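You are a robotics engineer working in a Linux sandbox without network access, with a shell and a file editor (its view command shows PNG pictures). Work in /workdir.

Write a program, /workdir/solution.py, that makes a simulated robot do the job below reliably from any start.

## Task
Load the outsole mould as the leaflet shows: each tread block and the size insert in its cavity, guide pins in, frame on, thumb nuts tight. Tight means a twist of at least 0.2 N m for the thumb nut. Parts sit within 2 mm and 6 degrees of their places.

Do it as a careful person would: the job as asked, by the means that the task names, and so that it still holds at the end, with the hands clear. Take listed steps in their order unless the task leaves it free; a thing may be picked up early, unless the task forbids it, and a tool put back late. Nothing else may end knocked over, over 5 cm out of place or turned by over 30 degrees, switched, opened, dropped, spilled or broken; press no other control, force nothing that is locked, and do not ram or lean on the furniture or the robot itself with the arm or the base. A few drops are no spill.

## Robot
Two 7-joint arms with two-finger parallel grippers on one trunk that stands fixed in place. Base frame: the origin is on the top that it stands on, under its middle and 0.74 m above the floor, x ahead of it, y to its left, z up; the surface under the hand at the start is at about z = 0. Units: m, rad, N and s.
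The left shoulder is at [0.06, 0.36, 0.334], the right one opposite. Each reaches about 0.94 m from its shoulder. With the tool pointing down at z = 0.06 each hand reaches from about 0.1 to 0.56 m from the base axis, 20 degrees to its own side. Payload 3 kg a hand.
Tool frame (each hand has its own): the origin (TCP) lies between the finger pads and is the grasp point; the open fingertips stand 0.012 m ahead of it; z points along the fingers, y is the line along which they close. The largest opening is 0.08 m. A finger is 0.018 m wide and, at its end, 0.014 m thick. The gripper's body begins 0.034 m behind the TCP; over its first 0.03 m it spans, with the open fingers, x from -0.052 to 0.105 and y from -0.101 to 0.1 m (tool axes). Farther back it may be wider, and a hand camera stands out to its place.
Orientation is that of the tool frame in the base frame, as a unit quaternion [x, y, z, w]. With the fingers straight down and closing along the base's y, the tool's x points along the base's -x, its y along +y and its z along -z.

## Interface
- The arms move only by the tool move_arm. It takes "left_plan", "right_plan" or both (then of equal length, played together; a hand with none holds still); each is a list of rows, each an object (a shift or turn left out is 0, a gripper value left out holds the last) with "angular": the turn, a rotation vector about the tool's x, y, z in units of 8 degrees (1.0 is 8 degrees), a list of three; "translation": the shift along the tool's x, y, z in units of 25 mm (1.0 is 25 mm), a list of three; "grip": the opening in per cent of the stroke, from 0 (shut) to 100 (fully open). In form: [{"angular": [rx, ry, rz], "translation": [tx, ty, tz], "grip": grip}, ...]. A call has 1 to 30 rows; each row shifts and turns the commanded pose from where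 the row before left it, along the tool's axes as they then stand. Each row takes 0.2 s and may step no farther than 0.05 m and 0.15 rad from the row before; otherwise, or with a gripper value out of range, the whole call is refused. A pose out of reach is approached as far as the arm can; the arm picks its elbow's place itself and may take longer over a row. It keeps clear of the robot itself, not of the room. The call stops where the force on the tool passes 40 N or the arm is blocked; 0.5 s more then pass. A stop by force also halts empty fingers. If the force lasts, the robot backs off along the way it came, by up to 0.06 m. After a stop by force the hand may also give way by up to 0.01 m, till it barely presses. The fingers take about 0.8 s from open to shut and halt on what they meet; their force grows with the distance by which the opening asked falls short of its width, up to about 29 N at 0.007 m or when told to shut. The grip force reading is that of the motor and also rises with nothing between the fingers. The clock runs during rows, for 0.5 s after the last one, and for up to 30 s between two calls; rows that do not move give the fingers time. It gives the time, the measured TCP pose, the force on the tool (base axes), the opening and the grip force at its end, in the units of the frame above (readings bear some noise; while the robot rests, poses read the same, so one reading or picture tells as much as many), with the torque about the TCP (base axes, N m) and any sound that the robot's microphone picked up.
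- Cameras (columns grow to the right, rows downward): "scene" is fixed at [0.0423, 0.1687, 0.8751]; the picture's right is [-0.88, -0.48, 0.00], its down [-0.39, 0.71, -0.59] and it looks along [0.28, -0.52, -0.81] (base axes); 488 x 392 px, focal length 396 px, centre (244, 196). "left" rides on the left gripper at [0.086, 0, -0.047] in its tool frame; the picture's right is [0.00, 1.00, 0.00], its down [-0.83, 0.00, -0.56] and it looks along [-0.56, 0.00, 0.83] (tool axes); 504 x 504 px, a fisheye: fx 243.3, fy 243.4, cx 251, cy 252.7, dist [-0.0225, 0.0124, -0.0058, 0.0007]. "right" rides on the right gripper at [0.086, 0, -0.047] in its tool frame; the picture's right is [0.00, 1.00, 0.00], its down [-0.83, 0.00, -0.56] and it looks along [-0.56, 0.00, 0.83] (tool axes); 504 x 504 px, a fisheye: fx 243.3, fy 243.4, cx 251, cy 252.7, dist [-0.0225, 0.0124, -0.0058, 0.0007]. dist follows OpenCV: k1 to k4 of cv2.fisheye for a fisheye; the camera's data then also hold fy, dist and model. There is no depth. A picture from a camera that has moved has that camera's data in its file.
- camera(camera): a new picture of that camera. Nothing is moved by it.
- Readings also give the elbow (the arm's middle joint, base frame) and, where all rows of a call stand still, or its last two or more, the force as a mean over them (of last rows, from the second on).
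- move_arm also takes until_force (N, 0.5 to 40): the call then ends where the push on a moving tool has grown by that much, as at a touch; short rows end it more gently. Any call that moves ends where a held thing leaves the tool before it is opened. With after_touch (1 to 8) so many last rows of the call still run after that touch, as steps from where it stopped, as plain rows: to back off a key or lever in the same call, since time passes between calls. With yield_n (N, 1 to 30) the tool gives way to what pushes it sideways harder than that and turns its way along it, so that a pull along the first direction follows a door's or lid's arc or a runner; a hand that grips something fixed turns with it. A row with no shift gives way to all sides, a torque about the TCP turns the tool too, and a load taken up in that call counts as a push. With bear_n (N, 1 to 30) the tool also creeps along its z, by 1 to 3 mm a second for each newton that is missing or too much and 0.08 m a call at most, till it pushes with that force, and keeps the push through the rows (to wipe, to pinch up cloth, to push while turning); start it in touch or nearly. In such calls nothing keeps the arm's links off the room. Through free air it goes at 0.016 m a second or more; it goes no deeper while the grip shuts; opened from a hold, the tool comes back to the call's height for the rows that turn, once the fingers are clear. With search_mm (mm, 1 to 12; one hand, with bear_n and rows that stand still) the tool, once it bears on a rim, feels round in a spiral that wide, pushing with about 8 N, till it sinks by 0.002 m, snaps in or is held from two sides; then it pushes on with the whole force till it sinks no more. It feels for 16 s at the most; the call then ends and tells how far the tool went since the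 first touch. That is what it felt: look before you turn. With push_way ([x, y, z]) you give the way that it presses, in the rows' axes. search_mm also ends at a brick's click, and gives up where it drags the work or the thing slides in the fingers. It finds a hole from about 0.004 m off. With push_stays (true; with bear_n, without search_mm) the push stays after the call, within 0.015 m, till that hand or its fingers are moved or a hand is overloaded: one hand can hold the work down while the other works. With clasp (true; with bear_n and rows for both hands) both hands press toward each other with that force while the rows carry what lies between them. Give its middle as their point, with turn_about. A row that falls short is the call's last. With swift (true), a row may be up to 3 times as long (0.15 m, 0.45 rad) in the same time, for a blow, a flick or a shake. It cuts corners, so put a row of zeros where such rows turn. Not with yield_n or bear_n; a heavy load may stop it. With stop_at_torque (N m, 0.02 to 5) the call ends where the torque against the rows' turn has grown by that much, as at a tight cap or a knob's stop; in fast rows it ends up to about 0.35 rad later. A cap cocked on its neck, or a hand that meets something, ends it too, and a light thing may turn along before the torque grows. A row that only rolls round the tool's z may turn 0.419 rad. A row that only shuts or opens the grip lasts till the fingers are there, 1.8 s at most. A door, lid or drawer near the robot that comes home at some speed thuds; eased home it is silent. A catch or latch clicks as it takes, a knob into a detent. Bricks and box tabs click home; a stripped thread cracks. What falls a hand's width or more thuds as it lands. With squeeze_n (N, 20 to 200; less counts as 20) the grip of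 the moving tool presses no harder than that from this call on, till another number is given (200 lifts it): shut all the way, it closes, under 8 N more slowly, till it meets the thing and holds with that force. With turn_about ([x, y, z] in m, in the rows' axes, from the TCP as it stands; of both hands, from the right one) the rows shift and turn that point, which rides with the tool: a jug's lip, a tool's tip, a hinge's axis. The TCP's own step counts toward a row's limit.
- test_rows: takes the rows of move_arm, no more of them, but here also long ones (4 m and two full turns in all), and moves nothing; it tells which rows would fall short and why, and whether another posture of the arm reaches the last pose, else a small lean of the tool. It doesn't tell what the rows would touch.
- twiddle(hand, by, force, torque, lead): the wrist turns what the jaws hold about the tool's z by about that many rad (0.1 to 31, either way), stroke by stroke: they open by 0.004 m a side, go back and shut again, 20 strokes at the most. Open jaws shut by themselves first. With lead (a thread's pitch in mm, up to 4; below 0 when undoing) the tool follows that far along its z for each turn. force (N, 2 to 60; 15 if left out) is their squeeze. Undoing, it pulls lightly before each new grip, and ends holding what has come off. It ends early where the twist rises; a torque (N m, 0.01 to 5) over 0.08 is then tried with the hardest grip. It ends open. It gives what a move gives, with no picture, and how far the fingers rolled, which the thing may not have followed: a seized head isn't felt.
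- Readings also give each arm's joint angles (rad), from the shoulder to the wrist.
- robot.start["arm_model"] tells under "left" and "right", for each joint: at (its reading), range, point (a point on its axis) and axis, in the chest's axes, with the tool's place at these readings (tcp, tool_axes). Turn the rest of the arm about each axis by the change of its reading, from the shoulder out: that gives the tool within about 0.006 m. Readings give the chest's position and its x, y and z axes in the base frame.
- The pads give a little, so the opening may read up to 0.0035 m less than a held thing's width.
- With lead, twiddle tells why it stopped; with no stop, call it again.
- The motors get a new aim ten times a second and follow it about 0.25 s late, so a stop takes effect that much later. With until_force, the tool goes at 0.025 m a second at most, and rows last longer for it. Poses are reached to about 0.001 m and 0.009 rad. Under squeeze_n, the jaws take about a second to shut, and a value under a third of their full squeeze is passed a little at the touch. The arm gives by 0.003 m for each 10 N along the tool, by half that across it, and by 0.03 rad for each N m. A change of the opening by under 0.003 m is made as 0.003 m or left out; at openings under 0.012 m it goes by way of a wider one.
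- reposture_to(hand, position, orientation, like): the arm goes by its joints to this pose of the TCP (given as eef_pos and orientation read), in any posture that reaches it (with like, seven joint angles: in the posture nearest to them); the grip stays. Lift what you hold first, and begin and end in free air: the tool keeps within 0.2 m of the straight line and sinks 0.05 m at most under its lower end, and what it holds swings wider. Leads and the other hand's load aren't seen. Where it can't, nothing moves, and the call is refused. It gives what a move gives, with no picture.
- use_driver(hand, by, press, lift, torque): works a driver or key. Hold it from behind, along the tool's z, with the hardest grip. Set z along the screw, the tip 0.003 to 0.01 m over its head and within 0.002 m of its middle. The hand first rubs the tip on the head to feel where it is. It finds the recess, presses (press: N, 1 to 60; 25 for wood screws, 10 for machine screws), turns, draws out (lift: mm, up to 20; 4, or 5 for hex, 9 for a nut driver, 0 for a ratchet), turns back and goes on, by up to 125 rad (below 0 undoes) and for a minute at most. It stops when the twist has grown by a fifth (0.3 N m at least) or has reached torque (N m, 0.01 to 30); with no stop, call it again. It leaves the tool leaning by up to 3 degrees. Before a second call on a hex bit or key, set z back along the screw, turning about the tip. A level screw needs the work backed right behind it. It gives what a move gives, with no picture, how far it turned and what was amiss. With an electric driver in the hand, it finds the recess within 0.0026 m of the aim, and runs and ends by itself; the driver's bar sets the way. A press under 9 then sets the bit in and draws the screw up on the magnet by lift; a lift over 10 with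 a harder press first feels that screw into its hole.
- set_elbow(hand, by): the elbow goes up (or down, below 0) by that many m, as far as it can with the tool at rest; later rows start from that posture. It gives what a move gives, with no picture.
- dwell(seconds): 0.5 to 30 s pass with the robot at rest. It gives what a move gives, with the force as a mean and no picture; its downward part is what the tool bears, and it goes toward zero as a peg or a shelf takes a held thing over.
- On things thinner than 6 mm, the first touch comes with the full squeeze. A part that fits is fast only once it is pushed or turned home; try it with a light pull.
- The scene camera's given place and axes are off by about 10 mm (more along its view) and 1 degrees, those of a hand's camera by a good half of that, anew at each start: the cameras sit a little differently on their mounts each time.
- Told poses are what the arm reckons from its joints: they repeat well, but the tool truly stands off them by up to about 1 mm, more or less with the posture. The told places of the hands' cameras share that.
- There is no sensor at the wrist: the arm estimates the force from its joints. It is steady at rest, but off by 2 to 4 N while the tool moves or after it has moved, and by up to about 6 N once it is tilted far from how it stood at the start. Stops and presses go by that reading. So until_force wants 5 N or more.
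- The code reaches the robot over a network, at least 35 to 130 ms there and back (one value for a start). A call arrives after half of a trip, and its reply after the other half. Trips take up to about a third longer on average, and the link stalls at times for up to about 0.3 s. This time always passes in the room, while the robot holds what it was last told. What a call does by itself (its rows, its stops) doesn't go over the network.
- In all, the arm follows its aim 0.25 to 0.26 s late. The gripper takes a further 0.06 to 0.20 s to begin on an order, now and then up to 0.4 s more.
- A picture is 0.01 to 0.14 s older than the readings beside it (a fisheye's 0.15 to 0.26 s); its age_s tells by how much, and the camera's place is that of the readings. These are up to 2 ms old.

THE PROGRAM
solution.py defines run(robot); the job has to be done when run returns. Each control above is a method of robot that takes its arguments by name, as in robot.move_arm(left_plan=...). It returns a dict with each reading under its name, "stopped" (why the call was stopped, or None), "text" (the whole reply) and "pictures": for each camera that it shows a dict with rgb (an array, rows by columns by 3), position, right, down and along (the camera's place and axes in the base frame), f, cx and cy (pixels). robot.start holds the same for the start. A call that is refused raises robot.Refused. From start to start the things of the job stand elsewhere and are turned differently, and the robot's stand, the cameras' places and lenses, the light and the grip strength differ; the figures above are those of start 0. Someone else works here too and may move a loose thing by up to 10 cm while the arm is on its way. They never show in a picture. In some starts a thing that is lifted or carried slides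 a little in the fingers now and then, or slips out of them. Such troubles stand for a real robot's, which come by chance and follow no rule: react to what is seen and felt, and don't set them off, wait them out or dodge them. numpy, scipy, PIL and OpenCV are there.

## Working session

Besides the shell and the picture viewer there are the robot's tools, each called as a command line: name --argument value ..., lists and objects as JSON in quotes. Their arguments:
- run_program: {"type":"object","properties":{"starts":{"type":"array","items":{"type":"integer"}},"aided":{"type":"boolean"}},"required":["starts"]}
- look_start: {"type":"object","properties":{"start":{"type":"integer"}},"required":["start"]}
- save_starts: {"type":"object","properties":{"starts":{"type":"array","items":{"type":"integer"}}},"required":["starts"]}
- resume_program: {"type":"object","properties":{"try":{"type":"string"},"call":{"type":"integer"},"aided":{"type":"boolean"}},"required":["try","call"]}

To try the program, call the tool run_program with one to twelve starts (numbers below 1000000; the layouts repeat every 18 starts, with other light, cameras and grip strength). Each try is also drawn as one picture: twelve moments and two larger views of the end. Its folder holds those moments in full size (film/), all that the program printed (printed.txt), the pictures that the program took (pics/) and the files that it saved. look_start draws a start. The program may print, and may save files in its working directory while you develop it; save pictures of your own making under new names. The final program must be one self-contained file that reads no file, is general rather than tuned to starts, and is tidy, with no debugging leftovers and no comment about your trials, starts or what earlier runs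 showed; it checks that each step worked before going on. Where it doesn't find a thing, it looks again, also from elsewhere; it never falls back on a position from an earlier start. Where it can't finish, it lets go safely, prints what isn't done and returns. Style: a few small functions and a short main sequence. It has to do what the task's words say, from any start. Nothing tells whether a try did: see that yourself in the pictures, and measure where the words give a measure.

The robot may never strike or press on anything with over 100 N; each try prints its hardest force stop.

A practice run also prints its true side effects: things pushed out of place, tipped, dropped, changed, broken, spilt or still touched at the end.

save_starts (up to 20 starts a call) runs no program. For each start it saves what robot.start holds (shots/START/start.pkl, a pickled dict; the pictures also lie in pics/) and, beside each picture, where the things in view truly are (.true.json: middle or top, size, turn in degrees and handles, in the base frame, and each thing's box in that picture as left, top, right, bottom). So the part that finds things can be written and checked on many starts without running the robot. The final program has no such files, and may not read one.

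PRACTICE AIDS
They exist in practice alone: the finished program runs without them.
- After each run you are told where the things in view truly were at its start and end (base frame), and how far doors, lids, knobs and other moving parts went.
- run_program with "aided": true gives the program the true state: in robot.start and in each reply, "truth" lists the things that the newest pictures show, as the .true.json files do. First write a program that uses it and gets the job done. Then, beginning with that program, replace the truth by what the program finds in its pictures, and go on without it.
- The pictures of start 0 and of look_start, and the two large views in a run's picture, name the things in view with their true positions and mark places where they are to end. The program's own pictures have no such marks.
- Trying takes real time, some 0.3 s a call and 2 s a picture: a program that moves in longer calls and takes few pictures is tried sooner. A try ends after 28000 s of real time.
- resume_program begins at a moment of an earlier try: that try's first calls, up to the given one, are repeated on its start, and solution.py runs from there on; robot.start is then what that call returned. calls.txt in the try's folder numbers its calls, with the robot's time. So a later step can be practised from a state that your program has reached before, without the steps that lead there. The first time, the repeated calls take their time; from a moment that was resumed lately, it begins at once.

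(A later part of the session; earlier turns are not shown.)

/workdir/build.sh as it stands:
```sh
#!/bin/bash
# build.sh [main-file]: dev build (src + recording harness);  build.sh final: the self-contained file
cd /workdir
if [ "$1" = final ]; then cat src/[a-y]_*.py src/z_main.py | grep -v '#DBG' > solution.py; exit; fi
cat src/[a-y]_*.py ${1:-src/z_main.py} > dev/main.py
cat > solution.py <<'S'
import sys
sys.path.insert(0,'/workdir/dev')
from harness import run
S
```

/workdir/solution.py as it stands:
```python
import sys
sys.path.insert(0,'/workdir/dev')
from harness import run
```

run_program --starts '[151,153,159]' --aided true

```text
start 151: the program ran to its end; ended at 1067 s after 618 calls; force stops 0; side effects: none; picture: runs/042_start151/film.png
truly, at the start (base frame, m): orange tread block middle [0.515, -0.381, 0.01], turned 149.0 degrees; black tread block middle [0.364, -0.346, 0.01], turned 133.0 degrees; grey tread block middle [0.228, -0.333, 0.01], turned -101.0 degrees; grey tread block middle [0.053, -0.133, 0.01], turned 60.0 degrees; black tread block middle [0.305, 0.236, 0.01], turned -86.0 degrees; black tread block middle [0.228, 0.167, 0.01], turned -150.0 degrees; orange tread block middle [0.131, 0.225, 0.01], turned -114.0 degrees; grey tread block middle [0.294, -0.375, 0.01], turned 98.0 degrees; black tread block middle [0.091, 0.054, 0.01], turned -54.0 degrees; black tread block middle [0.394, 0.271, 0.01], turned -60.0 degrees; orange tread block middle [0.292, -0.267, 0.01], turned 163.0 degrees; brass size insert middle [0.103, -0.04, 0.008], turned 131.0 degrees; blue mould frame middle [0.412, -0.049, 0.016], turned -91.0 degrees; guide pin middle [0.468, 0.242, 0.027], turned 90.0 degrees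; guide pin middle [0.468, -0.342, 0.027], turned 90.0 degrees; thumb nut middle [0.388, 0.154, 0.009], turned 173.0 degrees
truly, at the end (base frame, m): orange tread block middle [0.251, -0.164, 0.024], turned -90.0 degrees; black tread block middle [0.225, -0.134, 0.024], turned -90.0 degrees; grey tread block middle [0.268, -0.132, 0.024], turned -90.0 degrees; grey tread block middle [0.224, -0.098, 0.024], turned -90.0 degrees; black tread block middle [0.267, -0.099, 0.024], turned -90.0 degrees; black tread block middle [0.224, -0.06, 0.024], turned -90.0 degrees; orange tread block middle [0.264, -0.061, 0.024], turned -90.0 degrees; grey tread block middle [0.228, 0.02, 0.024], turned -90.0 degrees; black tread block middle [0.26, 0.019, 0.024], turned -91.0 degrees; black tread block middle [0.227, 0.057, 0.024], turned -90.0 degrees; orange tread block middle [0.261, 0.057, 0.024], turned -90.0 degrees; brass size insert middle [0.242, -0.02, 0.022], turned -90.0 degrees; blue mould frame middle [0.245, -0.05, 0.024], turned -90.0 degrees; guide pin middle [0.296, 0.08, 0.026], turned -130.0 degrees; guide pin middle [0.195, -0.185, 0.026], turned 30.0 degrees; thumb nut middle [0.301, -0.045, 0.037], turned 89.0 degrees
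end call 614 t 1060
Not done: nothing
 real 1553 s, in calls 1448 s

start 153: the program ran to its end; ended at 1059 s after 605 calls; force stops 3, the hardest at 40 N; side effects: none; picture: runs/042_start153/film.png
truly, at the start (base frame, m): orange tread block middle [0.589, -0.321, 0.01], turned -52.0 degrees; black tread block middle [0.348, -0.257, 0.01], turned 17.0 degrees; grey tread block middle [0.098, -0.075, 0.01], turned -87.0 degrees; grey tread block middle [0.066, -0.18, 0.01], turned 29.0 degrees; black tread block middle [0.277, 0.169, 0.01], turned -89.0 degrees; black tread block middle [0.565, 0.259, 0.01], turned 44.0 degrees; orange tread block middle [0.475, 0.292, 0.01], turned 50.0 degrees; grey tread block middle [0.14, -0.243, 0.01], turned -17.0 degrees; black tread block middle [0.09, 0.123, 0.01], turned 73.0 degrees; black tread block middle [0.394, 0.284, 0.01], turned -137.0 degrees; orange tread block middle [0.327, -0.326, 0.01], turned -21.0 degrees; brass size insert middle [0.205, 0.234, 0.008], turned -74.0 degrees; blue mould frame middle [0.418, -0.05, 0.016], turned -90.0 degrees; guide pin middle [0.468, 0.242, 0.027], turned 90.0 degrees; guide pin middle [0.468, -0.342, 0.027], turned 90.0 degrees; thumb nut middle [0.183, 0.168, 0.009], turned -145.0 degrees
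truly, at the end (base frame, m): orange tread block middle [0.25, -0.164, 0.024], turned -90.0 degrees; black tread block middle [0.225, -0.133, 0.024], turned -90.0 degrees; grey tread block middle [0.267, -0.132, 0.024], turned -90.0 degrees; grey tread block middle [0.223, -0.098, 0.024], turned -90.0 degrees; black tread block middle [0.268, -0.099, 0.024], turned -90.0 degrees; black tread block middle [0.224, -0.06, 0.024], turned -90.0 degrees; orange tread block middle [0.264, -0.061, 0.024], turned -90.0 degrees; grey tread block middle [0.228, 0.02, 0.024], turned -90.0 degrees; black tread block middle [0.261, 0.019, 0.024], turned -90.0 degrees; black tread block middle [0.227, 0.057, 0.024], turned -90.0 degrees; orange tread block middle [0.261, 0.058, 0.024], turned -90.0 degrees; brass size insert middle [0.242, -0.02, 0.022], turned -90.0 degrees; blue mould frame middle [0.246, -0.05, 0.024], turned -90.0 degrees; guide pin middle [0.296, 0.08, 0.026], turned -131.0 degrees; guide pin middle [0.195, -0.185, 0.026], turned 30.0 degrees; thumb nut middle [0.301, -0.045, 0.037], turned -25.0 degrees
end call 601 t 1051
Not done: nothing
 real 1508 s, in calls 1414 s

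start 159: the program ran to its end; ended at 1455 s after 839 calls; force stops 0; side effects: none; picture: runs/042_start159/film.png
truly, at the start (base frame, m): orange tread block middle [0.482, -0.555, 0.01], turned -98.0 degrees; black tread block middle [0.133, -0.533, 0.01], turned 2.0 degrees; grey tread block middle [0.129, -0.46, 0.01], turned 18.0 degrees; grey tread block middle [0.288, -0.474, 0.01], turned -158.0 degrees; black tread block middle [0.154, -0.235, 0.01], turned 137.0 degrees; black tread block middle [0.303, 0.031, 0.01], turned 23.0 degrees; orange tread block middle [0.063, 0.129, 0.01], turned -10.0 degrees; grey tread block middle [0.388, -0.542, 0.01], turned 16.0 degrees; black tread block middle [0.182, 0.085, 0.01], turned -96.0 degrees; black tread block middle [0.404, -0.002, 0.01], turned -166.0 degrees; orange tread block middle [0.335, -0.408, 0.01], turned 1.0 degrees; brass size insert middle [0.056, -0.141, 0.008], turned 45.0 degrees; blue mould frame middle [0.412, -0.202, 0.016], turned -90.0 degrees; guide pin middle [0.468, 0.092, 0.027], turned 90.0 degrees; guide pin middle [0.468, -0.492, 0.027], turned 90.0 degrees; thumb nut middle [0.275, 0.098, 0.009], turned 141.0 degrees
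truly, at the end (base frame, m): orange tread block middle [0.251, -0.313, 0.024], turned -90.0 degrees; black tread block middle [0.225, -0.283, 0.024], turned -90.0 degrees; grey tread block middle [0.267, -0.282, 0.024], turned -90.0 degrees; grey tread block middle [0.223, -0.248, 0.024], turned -90.0 degrees; black tread block middle [0.267, -0.248, 0.024], turned -90.0 degrees; black tread block middle [0.224, -0.21, 0.024], turned -90.0 degrees; orange tread block middle [0.263, -0.211, 0.024], turned -90.0 degrees; grey tread block middle [0.228, -0.13, 0.024], turned -90.0 degrees; black tread block middle [0.26, -0.131, 0.024], turned -90.0 degrees; black tread block middle [0.227, -0.093, 0.024], turned -90.0 degrees; orange tread block middle [0.261, -0.092, 0.024], turned -91.0 degrees; brass size insert middle [0.242, -0.17, 0.022], turned -90.0 degrees; blue mould frame middle [0.245, -0.201, 0.024], turned -90.0 degrees; guide pin middle [0.296, -0.07, 0.026], turned 109.0 degrees; guide pin middle [0.195, -0.335, 0.026], turned 145.0 degrees; thumb nut middle [0.301, -0.195, 0.037], turned -79.0 degrees
end call 834 t 1445
Not done: nothing
 real 2038 s, in calls 1852 s
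```

```bash
cd /workdir && ./build.sh final && cp solution.py final_043.py && for s in 151 153 159; do echo "== $s"; grep -v "^   \(confirm\|grip\|mould\|height\|noticed\|stroke\|creep\|view\|down\|direct\)" runs/042_start$s/log.txt | grep -v "^[a-z ]* call [0-9]* t [0-9]*$" | cut -c1-150 | tail -28; done
```

```text
== 151
right 4 mount [-6.1 -2.3 -0.7  2.6 -0.3 -6.1  7.8 -1.5  3.5] rms 0.53
mould [243.93 -49.49] -89.7936985413456
left 4 mount [ -2.1  -2.3   7.6  -0.1 -11.7   0.8   0.6   0.5  -3.6] rms 0.26
mould [244.46 -50.13] -90.00003690540997
frame 0.92 [ -0.3  166.13  12.74   3.7   -2.88 -21.61] leaflet [ -0.57 352.61   0.     0.     0.     1.84]
   examined far thumb nut 0.72 slant 2 [-204.3  143.1    9.3] 3 TRUE [ 0.5 -0.2 -0.3] yaw 166 tilt 0 call 43
   examined near thumb nut 0.64 slant 3 [172.8 111.1   9.6] 3 TRUE none call 49
   examined size insert 0.73 slant 1 [  -9.5 -142.5    8.1] 3 TRUE [ 1.1  0.6 -0.1] yaw 0 tilt 0 call 56
   relay size insert left tilt 21 22 slant 1 0 width 34 1.2 1.3 0.9 
   REFUSED 77 reposture_to it found no way there; nothing moved
   relay far front block left tilt 22 22 slant 0 0 width 15 1.5 0.5 0.9 
   frame plan 1.5184614336981093 [(-90, 0), (-90, 34)]
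   frame 0.73 [-0.7 1.0 -0.2 | -0.2 -0.1 -0.1]
   frame 0.92 [-1.8 -0.1 -0.7 | -0.3 0.1 0.3]
   gaps [0.0265, 0.0269] [array([-0.4, -0.2, -0.2]), array([-0.8, -0.3,  0.1])]
   pull True 0.1 [ -2.4   1.5 -13.6]
   tight after 2250
   pull True 0.1 [ -0.2  -6.8 -15.7]
   tight after 2250
Not done: nothing
== 153
right 4 mount [ 2.6  4.4  7.9  3.4  7.   1.8 -7.8  4.2 -3.2] rms 0.27
mould [245.41 -50.24] -90.04500816244366
left 4 mount [ 3.4  7.6  1.7  1.3  0.2 -5.5 -0.2 -0.6 -0.1] rms 0.25
mould [244.81 -50.07] -90.04918384066418
frame 0.94 [  0.56 173.39  12.24   4.89  -3.21   1.6 ] leaflet [ -0.11 350.64   0.     0.     0.     1.84]
   examined far thumb nut 0.81 slant 2 [-217.7  -61.9    9.5] 3 TRUE [-0.1  0.3 -0.5] yaw 62 tilt 0 call 42
   examined near thumb nut 0.75 slant 2 [332.  211.1  10. ] 3 TRUE none call 51
far breast block: it is not between the fingers
   REFUSED 144 reposture_to it found no way there; nothing moved
far waist block: it is not where it was seen
   relay toe block right tilt 12 12 slant 0 0 width 16 1.1 0.8 0.9 
   frame plan 1.6137614564573153 [(-90, 15), (-90, 27)]
   frame 0.91 [-0.9 -0.1 0.1 | -0.1 0.1 -0.1]
   frame 0.84 [-0.9 -0.0 -0.1 | -0.1 0.1 0.0]
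   gaps [0.0267, 0.027] [array([ 0.6, -1.7,  0.2]), array([-1.6,  1.7,  2. ])]
far thumb nut: TEST let go on the stud
   spots [[-9, 45], [-29, -6]] call 399
   examined far thumb nut 0.69 slant 3 [-5.  56.1 45.1] 3 TRUE [ 0.1  0.1 -0.1] yaw -6 tilt 0 call 405
   tight after 2206
   pull True 0.1 [ -1.9   1.1 -10.5]
   tight after 2265
Not done: nothing
== 159
   SLIP at [-210.  150.   32.] call 160
   relay far waist block right tilt 0 0 slant 0 0 width 16 0.3 0.9 1.1 
   relay far ball block left tilt 38 38 slant 0 0 width 16 2.1 0.8 0.5 
far ball block: it does not go in
far ball block: it does not go in
   relay far front block right tilt 57 57 slant 0 0 width 15 2.9 0.8 1.6 
   relay near front block right tilt 20 20 slant 0 0 width 70 2.3 1.8 0.7 
   SLIP at [242.  91.  43.] call 457
near front block: it slipped out of the right hand
   relay near front block right tilt 0 0 slant 0 0 width 10 0.0 1.1 1.2 
near front block: it is not between the fingers
   examined near front block 0.79 slant 135 [182.7 156.5  12. ] 3 TRUE [1.4 0.3 0. ] yaw 0 tilt 136 call 476
   relay near front block right tilt 15 60 slant 135 60 width 35 0.3 1.1 0.9 
   REFUSED 485 reposture_to it found no way there; nothing moved
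   REFUSED 503 reposture_to it found no way there; nothing moved
   REFUSED 504 reposture_to it found no way there; nothing moved
   REFUSED 505 reposture_to it found no way there; nothing moved
   frame plan 1.354799524847615 [(-90, 0), (-90, 34)]
   frame 0.74 [-2.1 0.9 -0.2 | -0.2 0.3 -0.1]
   frame 0.92 [-2.0 1.4 -0.1 | -0.2 -0.0 0.1]
   gaps [0.0264, 0.0273] [array([ 1.2,  0.9, -1.1]), array([ 0.3, -2.5,  0. ])]
far thumb nut: TEST let go on the stud
   examined far thumb nut 0.69 slant 1 [-5.1 56.3 44.8] 3 TRUE [0.1 0.3 0.2] yaw -60 tilt 0 call 626
   tight after 2263.745578291556
   relay near thumb nut right tilt 15 15 slant 1 0 width 26 0.6 0.9 0.6 
   pull True 0.0 [ -1.8   0.1 -12.1]
   tight after 2295
Not done: nothing
```

```bash
cd /workdir && cp -r src src_043 && cmp solution.py final_043.py && python3 dev/lint.py && grep -c "DBG\|REC\b\|TEST" solution.py
```

```text
once: []
long load_frame 28
undefined: set()
2117 lines; 0 over 120
0
```

run_program --starts '[162,163,164,165,166,167,168,169,170,171]'

```text
start 162: the program ran to its end; ended at 1788 s after 1046 calls; force stops 1, the hardest at 40 N; side effects: none; picture: runs/043_start162/film.png
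truly, at the start (base frame, m): orange tread block middle [0.38, -0.573, 0.01], turned 76.0 degrees; black tread block middle [0.081, -0.514, 0.01], turned 163.0 degrees; grey tread block middle [0.197, -0.658, 0.01], turned 34.0 degrees; grey tread block middle [0.343, -0.686, 0.01], turned 33.0 degrees; black tread block middle [0.241, -0.119, 0.01], turned 176.0 degrees; black tread block middle [0.143, -0.068, 0.01], turned -166.0 degrees; orange tread block middle [0.529, -0.017, 0.01], turned -140.0 degrees; grey tread block middle [0.063, -0.651, 0.01], turned 11.0 degrees; black tread block middle [0.115, -0.148, 0.01], turned -99.0 degrees; black tread block middle [0.374, -0.107, 0.01], turned -118.0 degrees; orange tread block middle [0.571, -0.644, 0.01], turned 82.0 degrees; brass size insert middle [0.312, -0.09, 0.008], turned -124.0 degrees; blue mould frame middle [0.418, -0.35, 0.016], turned -90.0 degrees; guide pin middle [0.468, -0.058, 0.027], turned 90.0 degrees; guide pin middle [0.468, -0.642, 0.027], turned 90.0 degrees; thumb nut middle [0.181, -0.147, 0.009], turned -23.0 degrees
truly, at the end (base frame, m): orange tread block middle [0.251, -0.464, 0.024], turned -90.0 degrees; black tread block middle [0.225, -0.433, 0.024], turned -90.0 degrees; grey tread block middle [0.268, -0.432, 0.024], turned -90.0 degrees; grey tread block middle [0.223, -0.397, 0.024], turned -90.0 degrees; black tread block middle [0.268, -0.399, 0.024], turned -90.0 degrees; black tread block middle [0.225, -0.36, 0.024], turned -90.0 degrees; orange tread block middle [0.263, -0.361, 0.024], turned -90.0 degrees; grey tread block middle [0.228, -0.28, 0.024], turned -90.0 degrees; black tread block middle [0.261, -0.28, 0.024], turned -90.0 degrees; black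 tread block middle [0.228, -0.242, 0.024], turned -90.0 degrees; orange tread block middle [0.261, -0.242, 0.024], turned -91.0 degrees; brass size insert middle [0.242, -0.32, 0.022], turned -90.0 degrees; blue mould frame middle [0.246, -0.35, 0.024], turned -90.0 degrees; guide pin middle [0.296, -0.22, 0.026], turned 10.0 degrees; guide pin middle [0.196, -0.485, 0.026], turned 170.0 degrees; thumb nut middle [0.301, -0.345, 0.037], turned 161.0 degrees
far breast block: it does not go in
far waist block: it does not go in
far waist block: it slipped out of the left hand
far waist block: it does not go in
near ball block: it does not go in
far thumb nut: it slipped out of the left hand
far thumb nut: it slipped out of the left hand
Not done: nothing

start 163: the program ran to its end; ended at 1494 s after 879 calls; force stops 0; side effects: none; picture: runs/043_start163/film.png
truly, at the start (base frame, m): orange tread block middle [0.129, -0.643, 0.01], turned 180.0 degrees; black tread block middle [0.535, -0.649, 0.01], turned -82.0 degrees; grey tread block middle [0.341, -0.609, 0.01], turned -117.0 degrees; grey tread block middle [0.259, -0.572, 0.01], turned -93.0 degrees; black tread block middle [0.293, -0.115, 0.01], turned -60.0 degrees; orange tread block middle [0.384, -0.041, 0.01], turned -125.0 degrees; grey tread block middle [0.407, -0.651, 0.01], turned -84.0 degrees; black tread block middle [0.179, -0.049, 0.01], turned -141.0 degrees; black tread block middle [0.378, -0.137, 0.01], turned 118.0 degrees; orange tread block middle [0.119, -0.56, 0.01], turned -37.0 degrees; brass size insert middle [0.434, -0.163, 0.008], turned -3.0 degrees; blue mould frame middle [0.418, -0.35, 0.016], turned -90.0 degrees; guide pin middle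 [0.468, -0.058, 0.027], turned 90.0 degrees; guide pin middle [0.468, -0.642, 0.027], turned 90.0 degrees; thumb nut middle [0.555, -0.026, 0.009], turned 145.0 degrees; thumb nut middle [0.411, -0.463, 0.013], turned 127.0 degrees
truly, at the end (base frame, m): orange tread block middle [0.25, -0.464, 0.024], turned -90.0 degrees; black tread block middle [0.225, -0.434, 0.024], turned -90.0 degrees; grey tread block middle [0.267, -0.433, 0.024], turned -90.0 degrees; grey tread block middle [0.223, -0.398, 0.024], turned -90.0 degrees; black tread block middle [0.267, -0.399, 0.024], turned -90.0 degrees; black tread block middle [0.225, -0.36, 0.024], turned -90.0 degrees; orange tread block middle [0.263, -0.361, 0.024], turned -90.0 degrees; grey tread block middle [0.228, -0.279, 0.024], turned -90.0 degrees; black tread block middle [0.26, -0.281, 0.024], turned -90.0 degrees; black tread block middle [0.227, -0.243, 0.024], turned -90.0 degrees; orange tread block middle [0.26, -0.242, 0.024], turned -90.0 degrees; brass size insert middle [0.242, -0.32, 0.022], turned -91.0 degrees; blue mould frame middle [0.246, -0.35, 0.024], turned -90.0 degrees; guide pin middle [0.296, -0.22, 0.026], turned 8.0 degrees; guide pin middle [0.195, -0.485, 0.026], turned 133.0 degrees; thumb nut middle [0.301, -0.345, 0.037], turned 119.0 degrees
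size insert: it is not where it was seen
far front block: it slipped out of the right hand
near thumb nut: the left arm falls short
near thumb nut: the left arm falls short
Not done: nothing

start 164: the program ran to its end; ended at 1356 s after 822 calls; force stops 1, the hardest at 40 N; side effects: none; picture: runs/043_start164/film.png
truly, at the start (base frame, m): orange tread block middle [0.393, -0.561, 0.01], turned -152.0 degrees; black tread block middle [0.415, -0.686, 0.01], turned -68.0 degrees; grey tread block middle [0.082, -0.668, 0.01], turned 180.0 degrees; grey tread block middle [0.056, -0.588, 0.01], turned -104.0 degrees; black tread block middle [0.136, -0.019, 0.01], turned 139.0 degrees; black tread block middle [0.222, -0.1, 0.01], turned 51.0 degrees; orange tread block middle [0.323, -0.015, 0.01], turned -20.0 degrees; grey tread block middle [0.24, -0.609, 0.01], turned -144.0 degrees; black tread block middle [0.13, -0.14, 0.01], turned -99.0 degrees; black tread block middle [0.402, -0.138, 0.01], turned -134.0 degrees; orange tread block middle [0.126, -0.579, 0.01], turned -145.0 degrees; brass size insert middle [0.129, -0.226, 0.008], turned 74.0 degrees; blue mould frame middle [0.412, -0.353, 0.016], turned -90.0 degrees; guide pin middle [0.468, -0.058, 0.027], turned 90.0 degrees; guide pin middle [0.468, -0.642, 0.027], turned 90.0 degrees; thumb nut middle [0.417, -0.243, 0.013], turned -4.0 degrees
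truly, at the end (base frame, m): orange tread block middle [0.25, -0.464, 0.024], turned -90.0 degrees; black tread block middle [0.225, -0.434, 0.024], turned -90.0 degrees; grey tread block middle [0.267, -0.432, 0.024], turned -90.0 degrees; grey tread block middle [0.223, -0.398, 0.024], turned -90.0 degrees; black tread block middle [0.268, -0.399, 0.024], turned -90.0 degrees; black tread block middle [0.225, -0.36, 0.024], turned -90.0 degrees; orange tread block middle [0.264, -0.36, 0.024], turned -90.0 degrees; grey tread block middle [0.229, -0.28, 0.024], turned -91.0 degrees; black tread block middle [0.26, -0.28, 0.024], turned -90.0 degrees; black tread block middle [0.227, -0.243, 0.024], turned -91.0 degrees; orange tread block middle [0.261, -0.242, 0.024], turned -90.0 degrees; brass size insert middle [0.242, -0.32, 0.022], turned -90.0 degrees; blue mould frame middle [0.245, -0.35, 0.024], turned -90.0 degrees; guide pin middle [0.296, -0.22, 0.026], turned 10.0 degrees; guide pin middle [0.195, -0.485, 0.026], turned 129.0 degrees; thumb nut middle [0.189, -0.305, 0.037], turned -144.0 degrees
near thumb nut: the left arm falls short
near thumb nut: the left arm falls short
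Not done: nothing

start 165: the program ran to its end; ended at 1075 s after 610 calls; force stops 0; side effects: none; picture: runs/043_start165/film.png
truly, at the start (base frame, m): orange tread block middle [0.223, -0.335, 0.01], turned 74.0 degrees; black tread block middle [0.382, -0.385, 0.01], turned -30.0 degrees; grey tread block middle [0.038, -0.126, 0.01], turned 64.0 degrees; grey tread block middle [0.584, -0.388, 0.01], turned -84.0 degrees; black tread block middle [0.129, -0.128, 0.01], turned -106.0 degrees; black tread block middle [0.383, 0.188, 0.01], turned -22.0 degrees; orange tread block middle [0.531, 0.289, 0.01], turned -13.0 degrees; grey tread block middle [0.134, -0.239, 0.01], turned 31.0 degrees; black tread block middle [0.118, 0.063, 0.01], turned -108.0 degrees; black tread block middle [0.294, 0.158, 0.01], turned 159.0 degrees; orange tread block middle [0.622, -0.304, 0.01], turned -176.0 degrees; brass size insert middle [0.211, 0.184, 0.008], turned 13.0 degrees; blue mould frame middle [0.413, -0.048, 0.016], turned -91.0 degrees; guide pin middle [0.468, 0.242, 0.027], turned 90.0 degrees; guide pin middle [0.468, -0.342, 0.027], turned 90.0 degrees; thumb nut middle [0.157, 0.205, 0.009], turned 169.0 degrees
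truly, at the end (base frame, m): orange tread block middle [0.25, -0.164, 0.024], turned -90.0 degrees; black tread block middle [0.225, -0.134, 0.024], turned -90.0 degrees; grey tread block middle [0.267, -0.132, 0.024], turned -90.0 degrees; grey tread block middle [0.223, -0.098, 0.024], turned -90.0 degrees; black tread block middle [0.268, -0.099, 0.024], turned -90.0 degrees; black tread block middle [0.224, -0.06, 0.024], turned -90.0 degrees; orange tread block middle [0.263, -0.061, 0.024], turned -90.0 degrees; grey tread block middle [0.228, 0.019, 0.024], turned -90.0 degrees; black tread block middle [0.26, 0.019, 0.024], turned -90.0 degrees; black tread block middle [0.227, 0.057, 0.024], turned -90.0 degrees; orange tread block middle [0.261, 0.058, 0.024], turned -90.0 degrees; brass size insert middle [0.242, -0.02, 0.022], turned -90.0 degrees; blue mould frame middle [0.245, -0.05, 0.024], turned -90.0 degrees; guide pin middle [0.296, 0.08, 0.026], turned -130.0 degrees; guide pin middle [0.195, -0.185, 0.026], turned 30.0 degrees; thumb nut middle [0.301, -0.045, 0.037], turned -123.0 degrees
far ball block: it is not between the fingers
Not done: nothing

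start 166: the program ran to its end; ended at 1381 s after 784 calls; force stops 0; side effects: none; picture: runs/043_start166/film.png
truly, at the start (base frame, m): orange tread block middle [0.543, -0.452, 0.01], turned 118.0 degrees; black tread block middle [0.182, -0.416, 0.01], turned -64.0 degrees; grey tread block middle [0.373, -0.444, 0.01], turned -93.0 degrees; grey tread block middle [0.293, -0.415, 0.01], turned 30.0 degrees; black tread block middle [0.1, -0.072, 0.01], turned -79.0 degrees; black tread block middle [0.12, 0.028, 0.01], turned 24.0 degrees; orange tread block middle [0.308, 0.14, 0.01], turned -152.0 degrees; grey tread block middle [0.092, -0.203, 0.01], turned -7.0 degrees; black tread block middle [0.22, 0.084, 0.01], turned -102.0 degrees; black tread block middle [0.411, 0.104, 0.01], turned 0.0 degrees; brass size insert middle [0.524, 0.172, 0.008], turned -128.0 degrees; blue mould frame middle [0.418, -0.15, 0.016], turned -90.0 degrees; guide pin middle [0.468, 0.142, 0.027], turned 90.0 degrees; guide pin middle [0.468, -0.442, 0.027], turned 90.0 degrees; thumb nut middle [0.423, -0.086, 0.013], turned 7.0 degrees; thumb nut middle [0.464, -0.323, 0.011], turned -5.0 degrees
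truly, at the end (base frame, m): orange tread block middle [0.25, -0.264, 0.024], turned -90.0 degrees; black tread block middle [0.225, -0.233, 0.024], turned -90.0 degrees; grey tread block middle [0.268, -0.232, 0.024], turned -90.0 degrees; grey tread block middle [0.223, -0.198, 0.024], turned -90.0 degrees; black tread block middle [0.268, -0.199, 0.024], turned -90.0 degrees; black tread block middle [0.225, -0.16, 0.024], turned -90.0 degrees; orange tread block middle [0.264, -0.161, 0.024], turned -90.0 degrees; grey tread block middle [0.228, -0.08, 0.024], turned -90.0 degrees; black tread block middle [0.261, -0.081, 0.024], turned -90.0 degrees; black tread block middle [0.227, -0.043, 0.024], turned -90.0 degrees; orange tread block middle [0.261, -0.042, 0.024], turned -90.0 degrees; brass size insert middle [0.242, -0.12, 0.022], turned -90.0 degrees; blue mould frame middle [0.245, -0.15, 0.024], turned -90.0 degrees; guide pin middle [0.296, -0.02, 0.026], turned -150.0 degrees; guide pin middle [0.195, -0.285, 0.026], turned 126.0 degrees; thumb nut middle [0.189, -0.105, 0.037], turned -164.0 degrees
far heel block: it is not where it was seen
frame: it slipped out of the right hand
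near thumb nut: it slipped out of the left hand
Not done: nothing

start 167: the program ran to its end; ended at 1166 s after 672 calls; force stops 2, the hardest at 40 N; side effects: none; picture: runs/043_start167/film.png
truly, at the start (base frame, m): orange tread block middle [0.385, -0.407, 0.01], turned 63.0 degrees; black tread block middle [0.266, -0.252, 0.01], turned 74.0 degrees; grey tread block middle [0.09, -0.02, 0.01], turned 160.0 degrees; grey tread block middle [0.083, -0.094, 0.01], turned 47.0 degrees; black tread block middle [0.041, 0.18, 0.01], turned 20.0 degrees; black tread block middle [0.306, 0.184, 0.01], turned -63.0 degrees; orange tread block middle [0.191, 0.189, 0.01], turned 6.0 degrees; grey tread block middle [0.36, -0.311, 0.01], turned 150.0 degrees; black tread block middle [0.156, 0.267, 0.01], turned -100.0 degrees; black tread block middle [0.386, 0.169, 0.01], turned 67.0 degrees; orange tread block middle [0.164, -0.265, 0.01], turned 167.0 degrees; brass size insert middle [0.333, 0.274, 0.008], turned 63.0 degrees; blue mould frame middle [0.405, -0.045, 0.016], turned -89.0 degrees; guide pin middle [0.468, 0.242, 0.027], turned 90.0 degrees; guide pin middle [0.468, -0.342, 0.027], turned 90.0 degrees; thumb nut middle [0.276, 0.182, 0.012], turned -63.0 degrees
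truly, at the end (base frame, m): orange tread block middle [0.25, -0.165, 0.024], turned -90.0 degrees; black tread block middle [0.224, -0.134, 0.024], turned -90.0 degrees; grey tread block middle [0.266, -0.132, 0.024], turned -90.0 degrees; grey tread block middle [0.223, -0.098, 0.024], turned -91.0 degrees; black tread block middle [0.268, -0.099, 0.024], turned -90.0 degrees; black tread block middle [0.224, -0.06, 0.024], turned -90.0 degrees; orange tread block middle [0.264, -0.061, 0.024], turned -90.0 degrees; grey tread block middle [0.229, 0.02, 0.024], turned -90.0 degrees; black tread block middle [0.261, 0.019, 0.024], turned -90.0 degrees; black tread block middle [0.226, 0.056, 0.024], turned -90.0 degrees; orange tread block middle [0.26, 0.058, 0.024], turned -90.0 degrees; brass size insert middle [0.242, -0.02, 0.022], turned -90.0 degrees; blue mould frame middle [0.245, -0.051, 0.024], turned -90.0 degrees; guide pin middle [0.296, 0.08, 0.026], turned -130.0 degrees; guide pin middle [0.195, -0.185, 0.026], turned -51.0 degrees; thumb nut middle [0.189, -0.005, 0.037], turned -27.0 degrees
far breast block: the right arm falls short
far breast block: the right arm falls short
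far front block: the left arm finds no way
near thumb nut: it is not where it was seen
Not done: nothing

start 168: the program ran to its end; ended at 1360 s after 761 calls; force stops 0; side effects: none; picture: runs/043_start168/film.png
truly, at the start (base frame, m): orange tread block middle [0.14, -0.155, 0.01], turned -48.0 degrees; black tread block middle [0.3, -0.269, 0.01], turned 18.0 degrees; grey tread block middle [0.384, -0.359, 0.01], turned -33.0 degrees; grey tread block middle [0.133, -0.252, 0.01], turned -176.0 degrees; black tread block middle [0.206, 0.199, 0.01], turned 140.0 degrees; black tread block middle [0.328, 0.194, 0.01], turned -94.0 degrees; orange tread block middle [0.086, -0.008, 0.01], turned -16.0 degrees; grey tread block middle [0.2, -0.272, 0.01], turned 46.0 degrees; black tread block middle [0.202, 0.279, 0.01], turned -76.0 degrees; black tread block middle [0.62, 0.214, 0.01], turned 42.0 degrees; orange tread block middle [0.031, -0.24, 0.01], turned -41.0 degrees; brass size insert middle [0.131, 0.056, 0.008], turned 114.0 degrees; blue mould frame middle [0.418, -0.05, 0.016], turned -90.0 degrees; guide pin middle [0.468, 0.242, 0.027], turned 90.0 degrees; guide pin middle [0.468, -0.342, 0.027], turned 90.0 degrees; thumb nut middle [0.238, 0.194, 0.009], turned 173.0 degrees
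truly, at the end (base frame, m): orange tread block middle [0.251, -0.164, 0.024], turned -89.0 degrees; black tread block middle [0.225, -0.133, 0.024], turned -90.0 degrees; grey tread block middle [0.267, -0.132, 0.024], turned -90.0 degrees; grey tread block middle [0.223, -0.098, 0.024], turned -90.0 degrees; black tread block middle [0.268, -0.1, 0.024], turned -90.0 degrees; black tread block middle [0.225, -0.061, 0.024], turned -90.0 degrees; orange tread block middle [0.264, -0.061, 0.024], turned -90.0 degrees; grey tread block middle [0.228, 0.02, 0.024], turned -90.0 degrees; black tread block middle [0.261, 0.019, 0.024], turned -90.0 degrees; black tread block middle [0.227, 0.057, 0.024], turned -90.0 degrees; orange tread block middle [0.26, 0.057, 0.024], turned -90.0 degrees; brass size insert middle [0.242, -0.02, 0.022], turned -91.0 degrees; blue mould frame middle [0.245, -0.051, 0.024], turned -90.0 degrees; guide pin middle [0.296, 0.08, 0.026], turned -128.0 degrees; guide pin middle [0.195, -0.185, 0.026], turned 17.0 degrees; thumb nut middle [0.189, -0.005, 0.037], turned 113.0 degrees
far heel block: the right arm falls short
far heel block: the right arm falls short
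far heel block: the right arm falls short
far heel block: it is not where it was seen
far breast block: it slipped out of the right hand
near heel block: it is not where it was seen
near breast block: it slipped out of the left hand
near ball block: the left arm falls short
toe block: it does not go in
far thumb nut: it slipped out of the left hand
Not done: nothing

start 169: the program ran to its end; ended at 1000 s after 588 calls; force stops 1, the hardest at 40 N; side effects: none; picture: runs/043_start169/film.png
truly, at the start (base frame, m): orange tread block middle [0.515, -0.381, 0.01], turned 149.0 degrees; black tread block middle [0.364, -0.347, 0.01], turned 133.0 degrees; grey tread block middle [0.228, -0.333, 0.01], turned -102.0 degrees; grey tread block middle [0.053, -0.133, 0.01], turned 60.0 degrees; black tread block middle [0.305, 0.236, 0.01], turned -86.0 degrees; black tread block middle [0.228, 0.167, 0.01], turned -150.0 degrees; grey tread block middle [0.294, -0.375, 0.01], turned 98.0 degrees; black tread block middle [0.091, 0.054, 0.01], turned -54.0 degrees; black tread block middle [0.394, 0.271, 0.01], turned -60.0 degrees; orange tread block middle [0.292, -0.267, 0.01], turned 163.0 degrees; brass size insert middle [0.103, -0.04, 0.008], turned 131.0 degrees; blue mould frame middle [0.412, -0.049, 0.016], turned -91.0 degrees; guide pin middle [0.468, 0.242, 0.027], turned 90.0 degrees; guide pin middle [0.468, -0.342, 0.027], turned 90.0 degrees; thumb nut middle [0.388, 0.154, 0.009], turned 173.0 degrees; thumb nut middle [0.356, -0.222, 0.009], turned -150.0 degrees
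truly, at the end (base frame, m): orange tread block middle [0.25, -0.164, 0.024], turned -90.0 degrees; black tread block middle [0.225, -0.134, 0.024], turned -90.0 degrees; grey tread block middle [0.268, -0.132, 0.024], turned -90.0 degrees; grey tread block middle [0.224, -0.098, 0.024], turned -90.0 degrees; black tread block middle [0.268, -0.099, 0.024], turned -90.0 degrees; black tread block middle [0.224, -0.06, 0.024], turned -90.0 degrees; orange tread block middle [0.264, -0.061, 0.024], turned -90.0 degrees; grey tread block middle [0.228, 0.02, 0.024], turned -90.0 degrees; black tread block middle [0.261, 0.019, 0.024], turned -90.0 degrees; black tread block middle [0.227, 0.057, 0.024], turned -90.0 degrees; orange tread block middle [0.261, 0.058, 0.024], turned -90.0 degrees; brass size insert middle [0.242, -0.02, 0.022], turned -89.0 degrees; blue mould frame middle [0.245, -0.051, 0.024], turned -90.0 degrees; guide pin middle [0.296, 0.08, 0.026], turned -131.0 degrees; guide pin middle [0.195, -0.185, 0.026], turned 30.0 degrees; thumb nut middle [0.301, -0.045, 0.037], turned 86.0 degrees
Not done: nothing

start 170: the program ran to its end; ended at 1127 s after 665 calls; force stops 0; side effects: none; picture: runs/043_start170/film.png
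truly, at the start (base frame, m): orange tread block middle [0.107, -0.041, 0.01], turned 26.0 degrees; black tread block middle [0.591, -0.377, 0.01], turned 104.0 degrees; grey tread block middle [0.111, -0.162, 0.01], turned -172.0 degrees; grey tread block middle [0.35, -0.391, 0.01], turned 173.0 degrees; black tread block middle [0.277, 0.246, 0.01], turned 17.0 degrees; black tread block middle [0.203, 0.155, 0.01], turned -83.0 degrees; orange tread block middle [0.57, 0.251, 0.01], turned 175.0 degrees; grey tread block middle [0.448, -0.429, 0.01], turned -128.0 degrees; black tread block middle [0.097, 0.038, 0.01], turned -67.0 degrees; black tread block middle [0.023, 0.162, 0.01], turned 130.0 degrees; orange tread block middle [0.333, -0.256, 0.01], turned -109.0 degrees; brass size insert middle [0.36, 0.277, 0.008], turned 19.0 degrees; blue mould frame middle [0.418, -0.05, 0.016], turned -90.0 degrees; guide pin middle [0.468, 0.242, 0.027], turned 90.0 degrees; guide pin middle [0.468, -0.342, 0.027], turned 90.0 degrees; thumb nut middle [0.206, 0.125, 0.01], turned 146.0 degrees
truly, at the end (base frame, m): orange tread block middle [0.251, -0.164, 0.024], turned -90.0 degrees; black tread block middle [0.224, -0.133, 0.024], turned -90.0 degrees; grey tread block middle [0.267, -0.132, 0.024], turned -90.0 degrees; grey tread block middle [0.223, -0.099, 0.024], turned -90.0 degrees; black tread block middle [0.267, -0.099, 0.024], turned -90.0 degrees; black tread block middle [0.224, -0.06, 0.024], turned -90.0 degrees; orange tread block middle [0.263, -0.061, 0.024], turned -90.0 degrees; grey tread block middle [0.228, 0.02, 0.024], turned -90.0 degrees; black tread block middle [0.26, 0.019, 0.024], turned -90.0 degrees; black tread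 block middle [0.227, 0.056, 0.024], turned -90.0 degrees; orange tread block middle [0.261, 0.057, 0.024], turned -90.0 degrees; brass size insert middle [0.242, -0.02, 0.022], turned -90.0 degrees; blue mould frame middle [0.245, -0.05, 0.024], turned -90.0 degrees; guide pin middle [0.296, 0.08, 0.026], turned -126.0 degrees; guide pin middle [0.195, -0.185, 0.026], turned 9.0 degrees; thumb nut middle [0.189, -0.005, 0.037], turned -124.0 degrees
far ball block: it does not go in
near thumb nut: it is not where it was seen
Not done: nothing

start 171: the program ran to its end; ended at 751 s after 235 calls; force stops 0; side effects: none; picture: runs/043_start171/film.png
truly, at the start (base frame, m): orange tread block middle [0.589, -0.321, 0.01], turned -52.0 degrees; black tread block middle [0.348, -0.257, 0.01], turned 17.0 degrees; grey tread block middle [0.098, -0.075, 0.01], turned -87.0 degrees; grey tread block middle [0.066, -0.18, 0.01], turned 29.0 degrees; black tread block middle [0.277, 0.169, 0.01], turned -89.0 degrees; black tread block middle [0.565, 0.259, 0.01], turned 44.0 degrees; orange tread block middle [0.475, 0.292, 0.01], turned 50.0 degrees; grey tread block middle [0.14, -0.243, 0.01], turned -17.0 degrees; black tread block middle [0.09, 0.123, 0.01], turned 73.0 degrees; black tread block middle [0.394, 0.284, 0.01], turned -137.0 degrees; orange tread block middle [0.327, -0.326, 0.01], turned -21.0 degrees; brass size insert middle [0.205, 0.234, 0.008], turned -74.0 degrees; blue mould frame middle [0.418, -0.05, 0.016], turned -90.0 degrees; guide pin middle [0.468, 0.242, 0.027], turned 90.0 degrees; guide pin middle [0.468, -0.342, 0.027], turned 90.0 degrees; thumb nut middle [0.183, 0.168, 0.009], turned -145.0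 degrees
truly, at the end (base frame, m): orange tread block middle [0.589, -0.321, 0.01], turned -52.0 degrees; black tread block middle [0.348, -0.257, 0.01], turned 17.0 degrees; grey tread block middle [0.098, -0.075, 0.01], turned -87.0 degrees; grey tread block middle [0.066, -0.18, 0.01], turned 29.0 degrees; black tread block middle [0.277, 0.169, 0.01], turned -89.0 degrees; black tread block middle [0.565, 0.259, 0.01], turned 44.0 degrees; orange tread block middle [0.475, 0.292, 0.01], turned 50.0 degrees; grey tread block middle [0.14, -0.328, 0.01], turned 84.0 degrees; black tread block middle [0.261, 0.019, 0.024], turned -90.0 degrees; black tread block middle [0.226, 0.056, 0.024], turned -90.0 degrees; orange tread block middle [0.261, 0.058, 0.024], turned -90.0 degrees; brass size insert middle [0.242, -0.02, 0.022], turned -90.0 degrees; blue mould frame middle [0.418, -0.05, 0.016], turned -90.0 degrees; guide pin middle [0.468, -0.342, 0.027], turned 90.0 degrees; thumb nut middle [0.183, 0.168, 0.009], turned -145.0 degrees; thumb nut middle [0.456, -0.382, 0.009], turned 73.0 degrees
near breast block: it is not between the fingers
near breast block: the left arm falls short
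near breast block: it slipped out of the left hand
near breast block: it is out of reach
near breast block: it is out of reach
near breast block: it is out of reach
near breast block: it is out of reach
near breast block: it is out of reach
near breast block: the right arm falls short
near breast block: the right arm falls short
near breast block: the right arm falls short
near breast block: the right arm falls short
near breast block: it is out of reach
near breast block: it is out of reach
near breast block: it is out of reach
near breast block: it is out of reach
near breast block: the right arm falls short
near breast block: the right arm falls short
near breast block: it is out of reach
near breast block: it is out of reach
near breast block: the right arm falls short
near breast block: it is out of reach
near breast block: it is out of reach
near breast block: the right arm falls short
near breast block: it is out of reach
near breast block: it is out of reach
near breast block: it is out of reach
near breast block: it is out of reach
near breast block: the right arm falls short
near breast block: it is out of reach
Stopped: the near breast block could not be loaded.
Not done: near breast block, far waist block, far ball block, near waist block, near ball block, far front block, near front block, toe block, heel guide pin, toe guide pin, frame, far thumb nut, near thumb nut
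```

```bash
cd /workdir && cat dev/ends.py && python3 dev/ends.py 043
```

```text
import sys,glob,cv2,numpy as np
out=[]
for d in sorted(glob.glob(f'/workdir/runs/{sys.argv[1]}_start*')):
    im=cv2.imread(sorted(glob.glob(d+'/film/*.png'))[-1]); f=im.astype(float)+10; H,W=im.shape[:2]
    brass=(f[...,1]/f[...,0]>1.45)&(f[...,2]/f[...,1]<1.35)&(f[...,2]/f[...,1]>.98); orange=(f[...,2]/f[...,1]>1.55); blue=(f[...,0]/f[...,2]>1.5)
    b=lambda m,s:cv2.GaussianBlur(m.astype(np.float32),(0,0),s)
    y,x=np.unravel_index((b(brass,14)*b(orange,22)*b(blue,22)).argmax(),(H,W)); r=W//6
    t=cv2.resize(cv2.getRectSubPix(im,(2*r,int(1.6*r)),(float(x),float(y))),(400,320),interpolation=cv2.INTER_CUBIC)
    cv2.putText(t,d.split('start')[1],(5,20),0,.7,(0,255,255),2); out.append(t)
while len(out)%4: out.append(out[0]*0)
cv2.imwrite('/workdir/v/ends.png',np.vstack([np.hstack(out[i:i+4]) for i in range(0,len(out),4)]))
```

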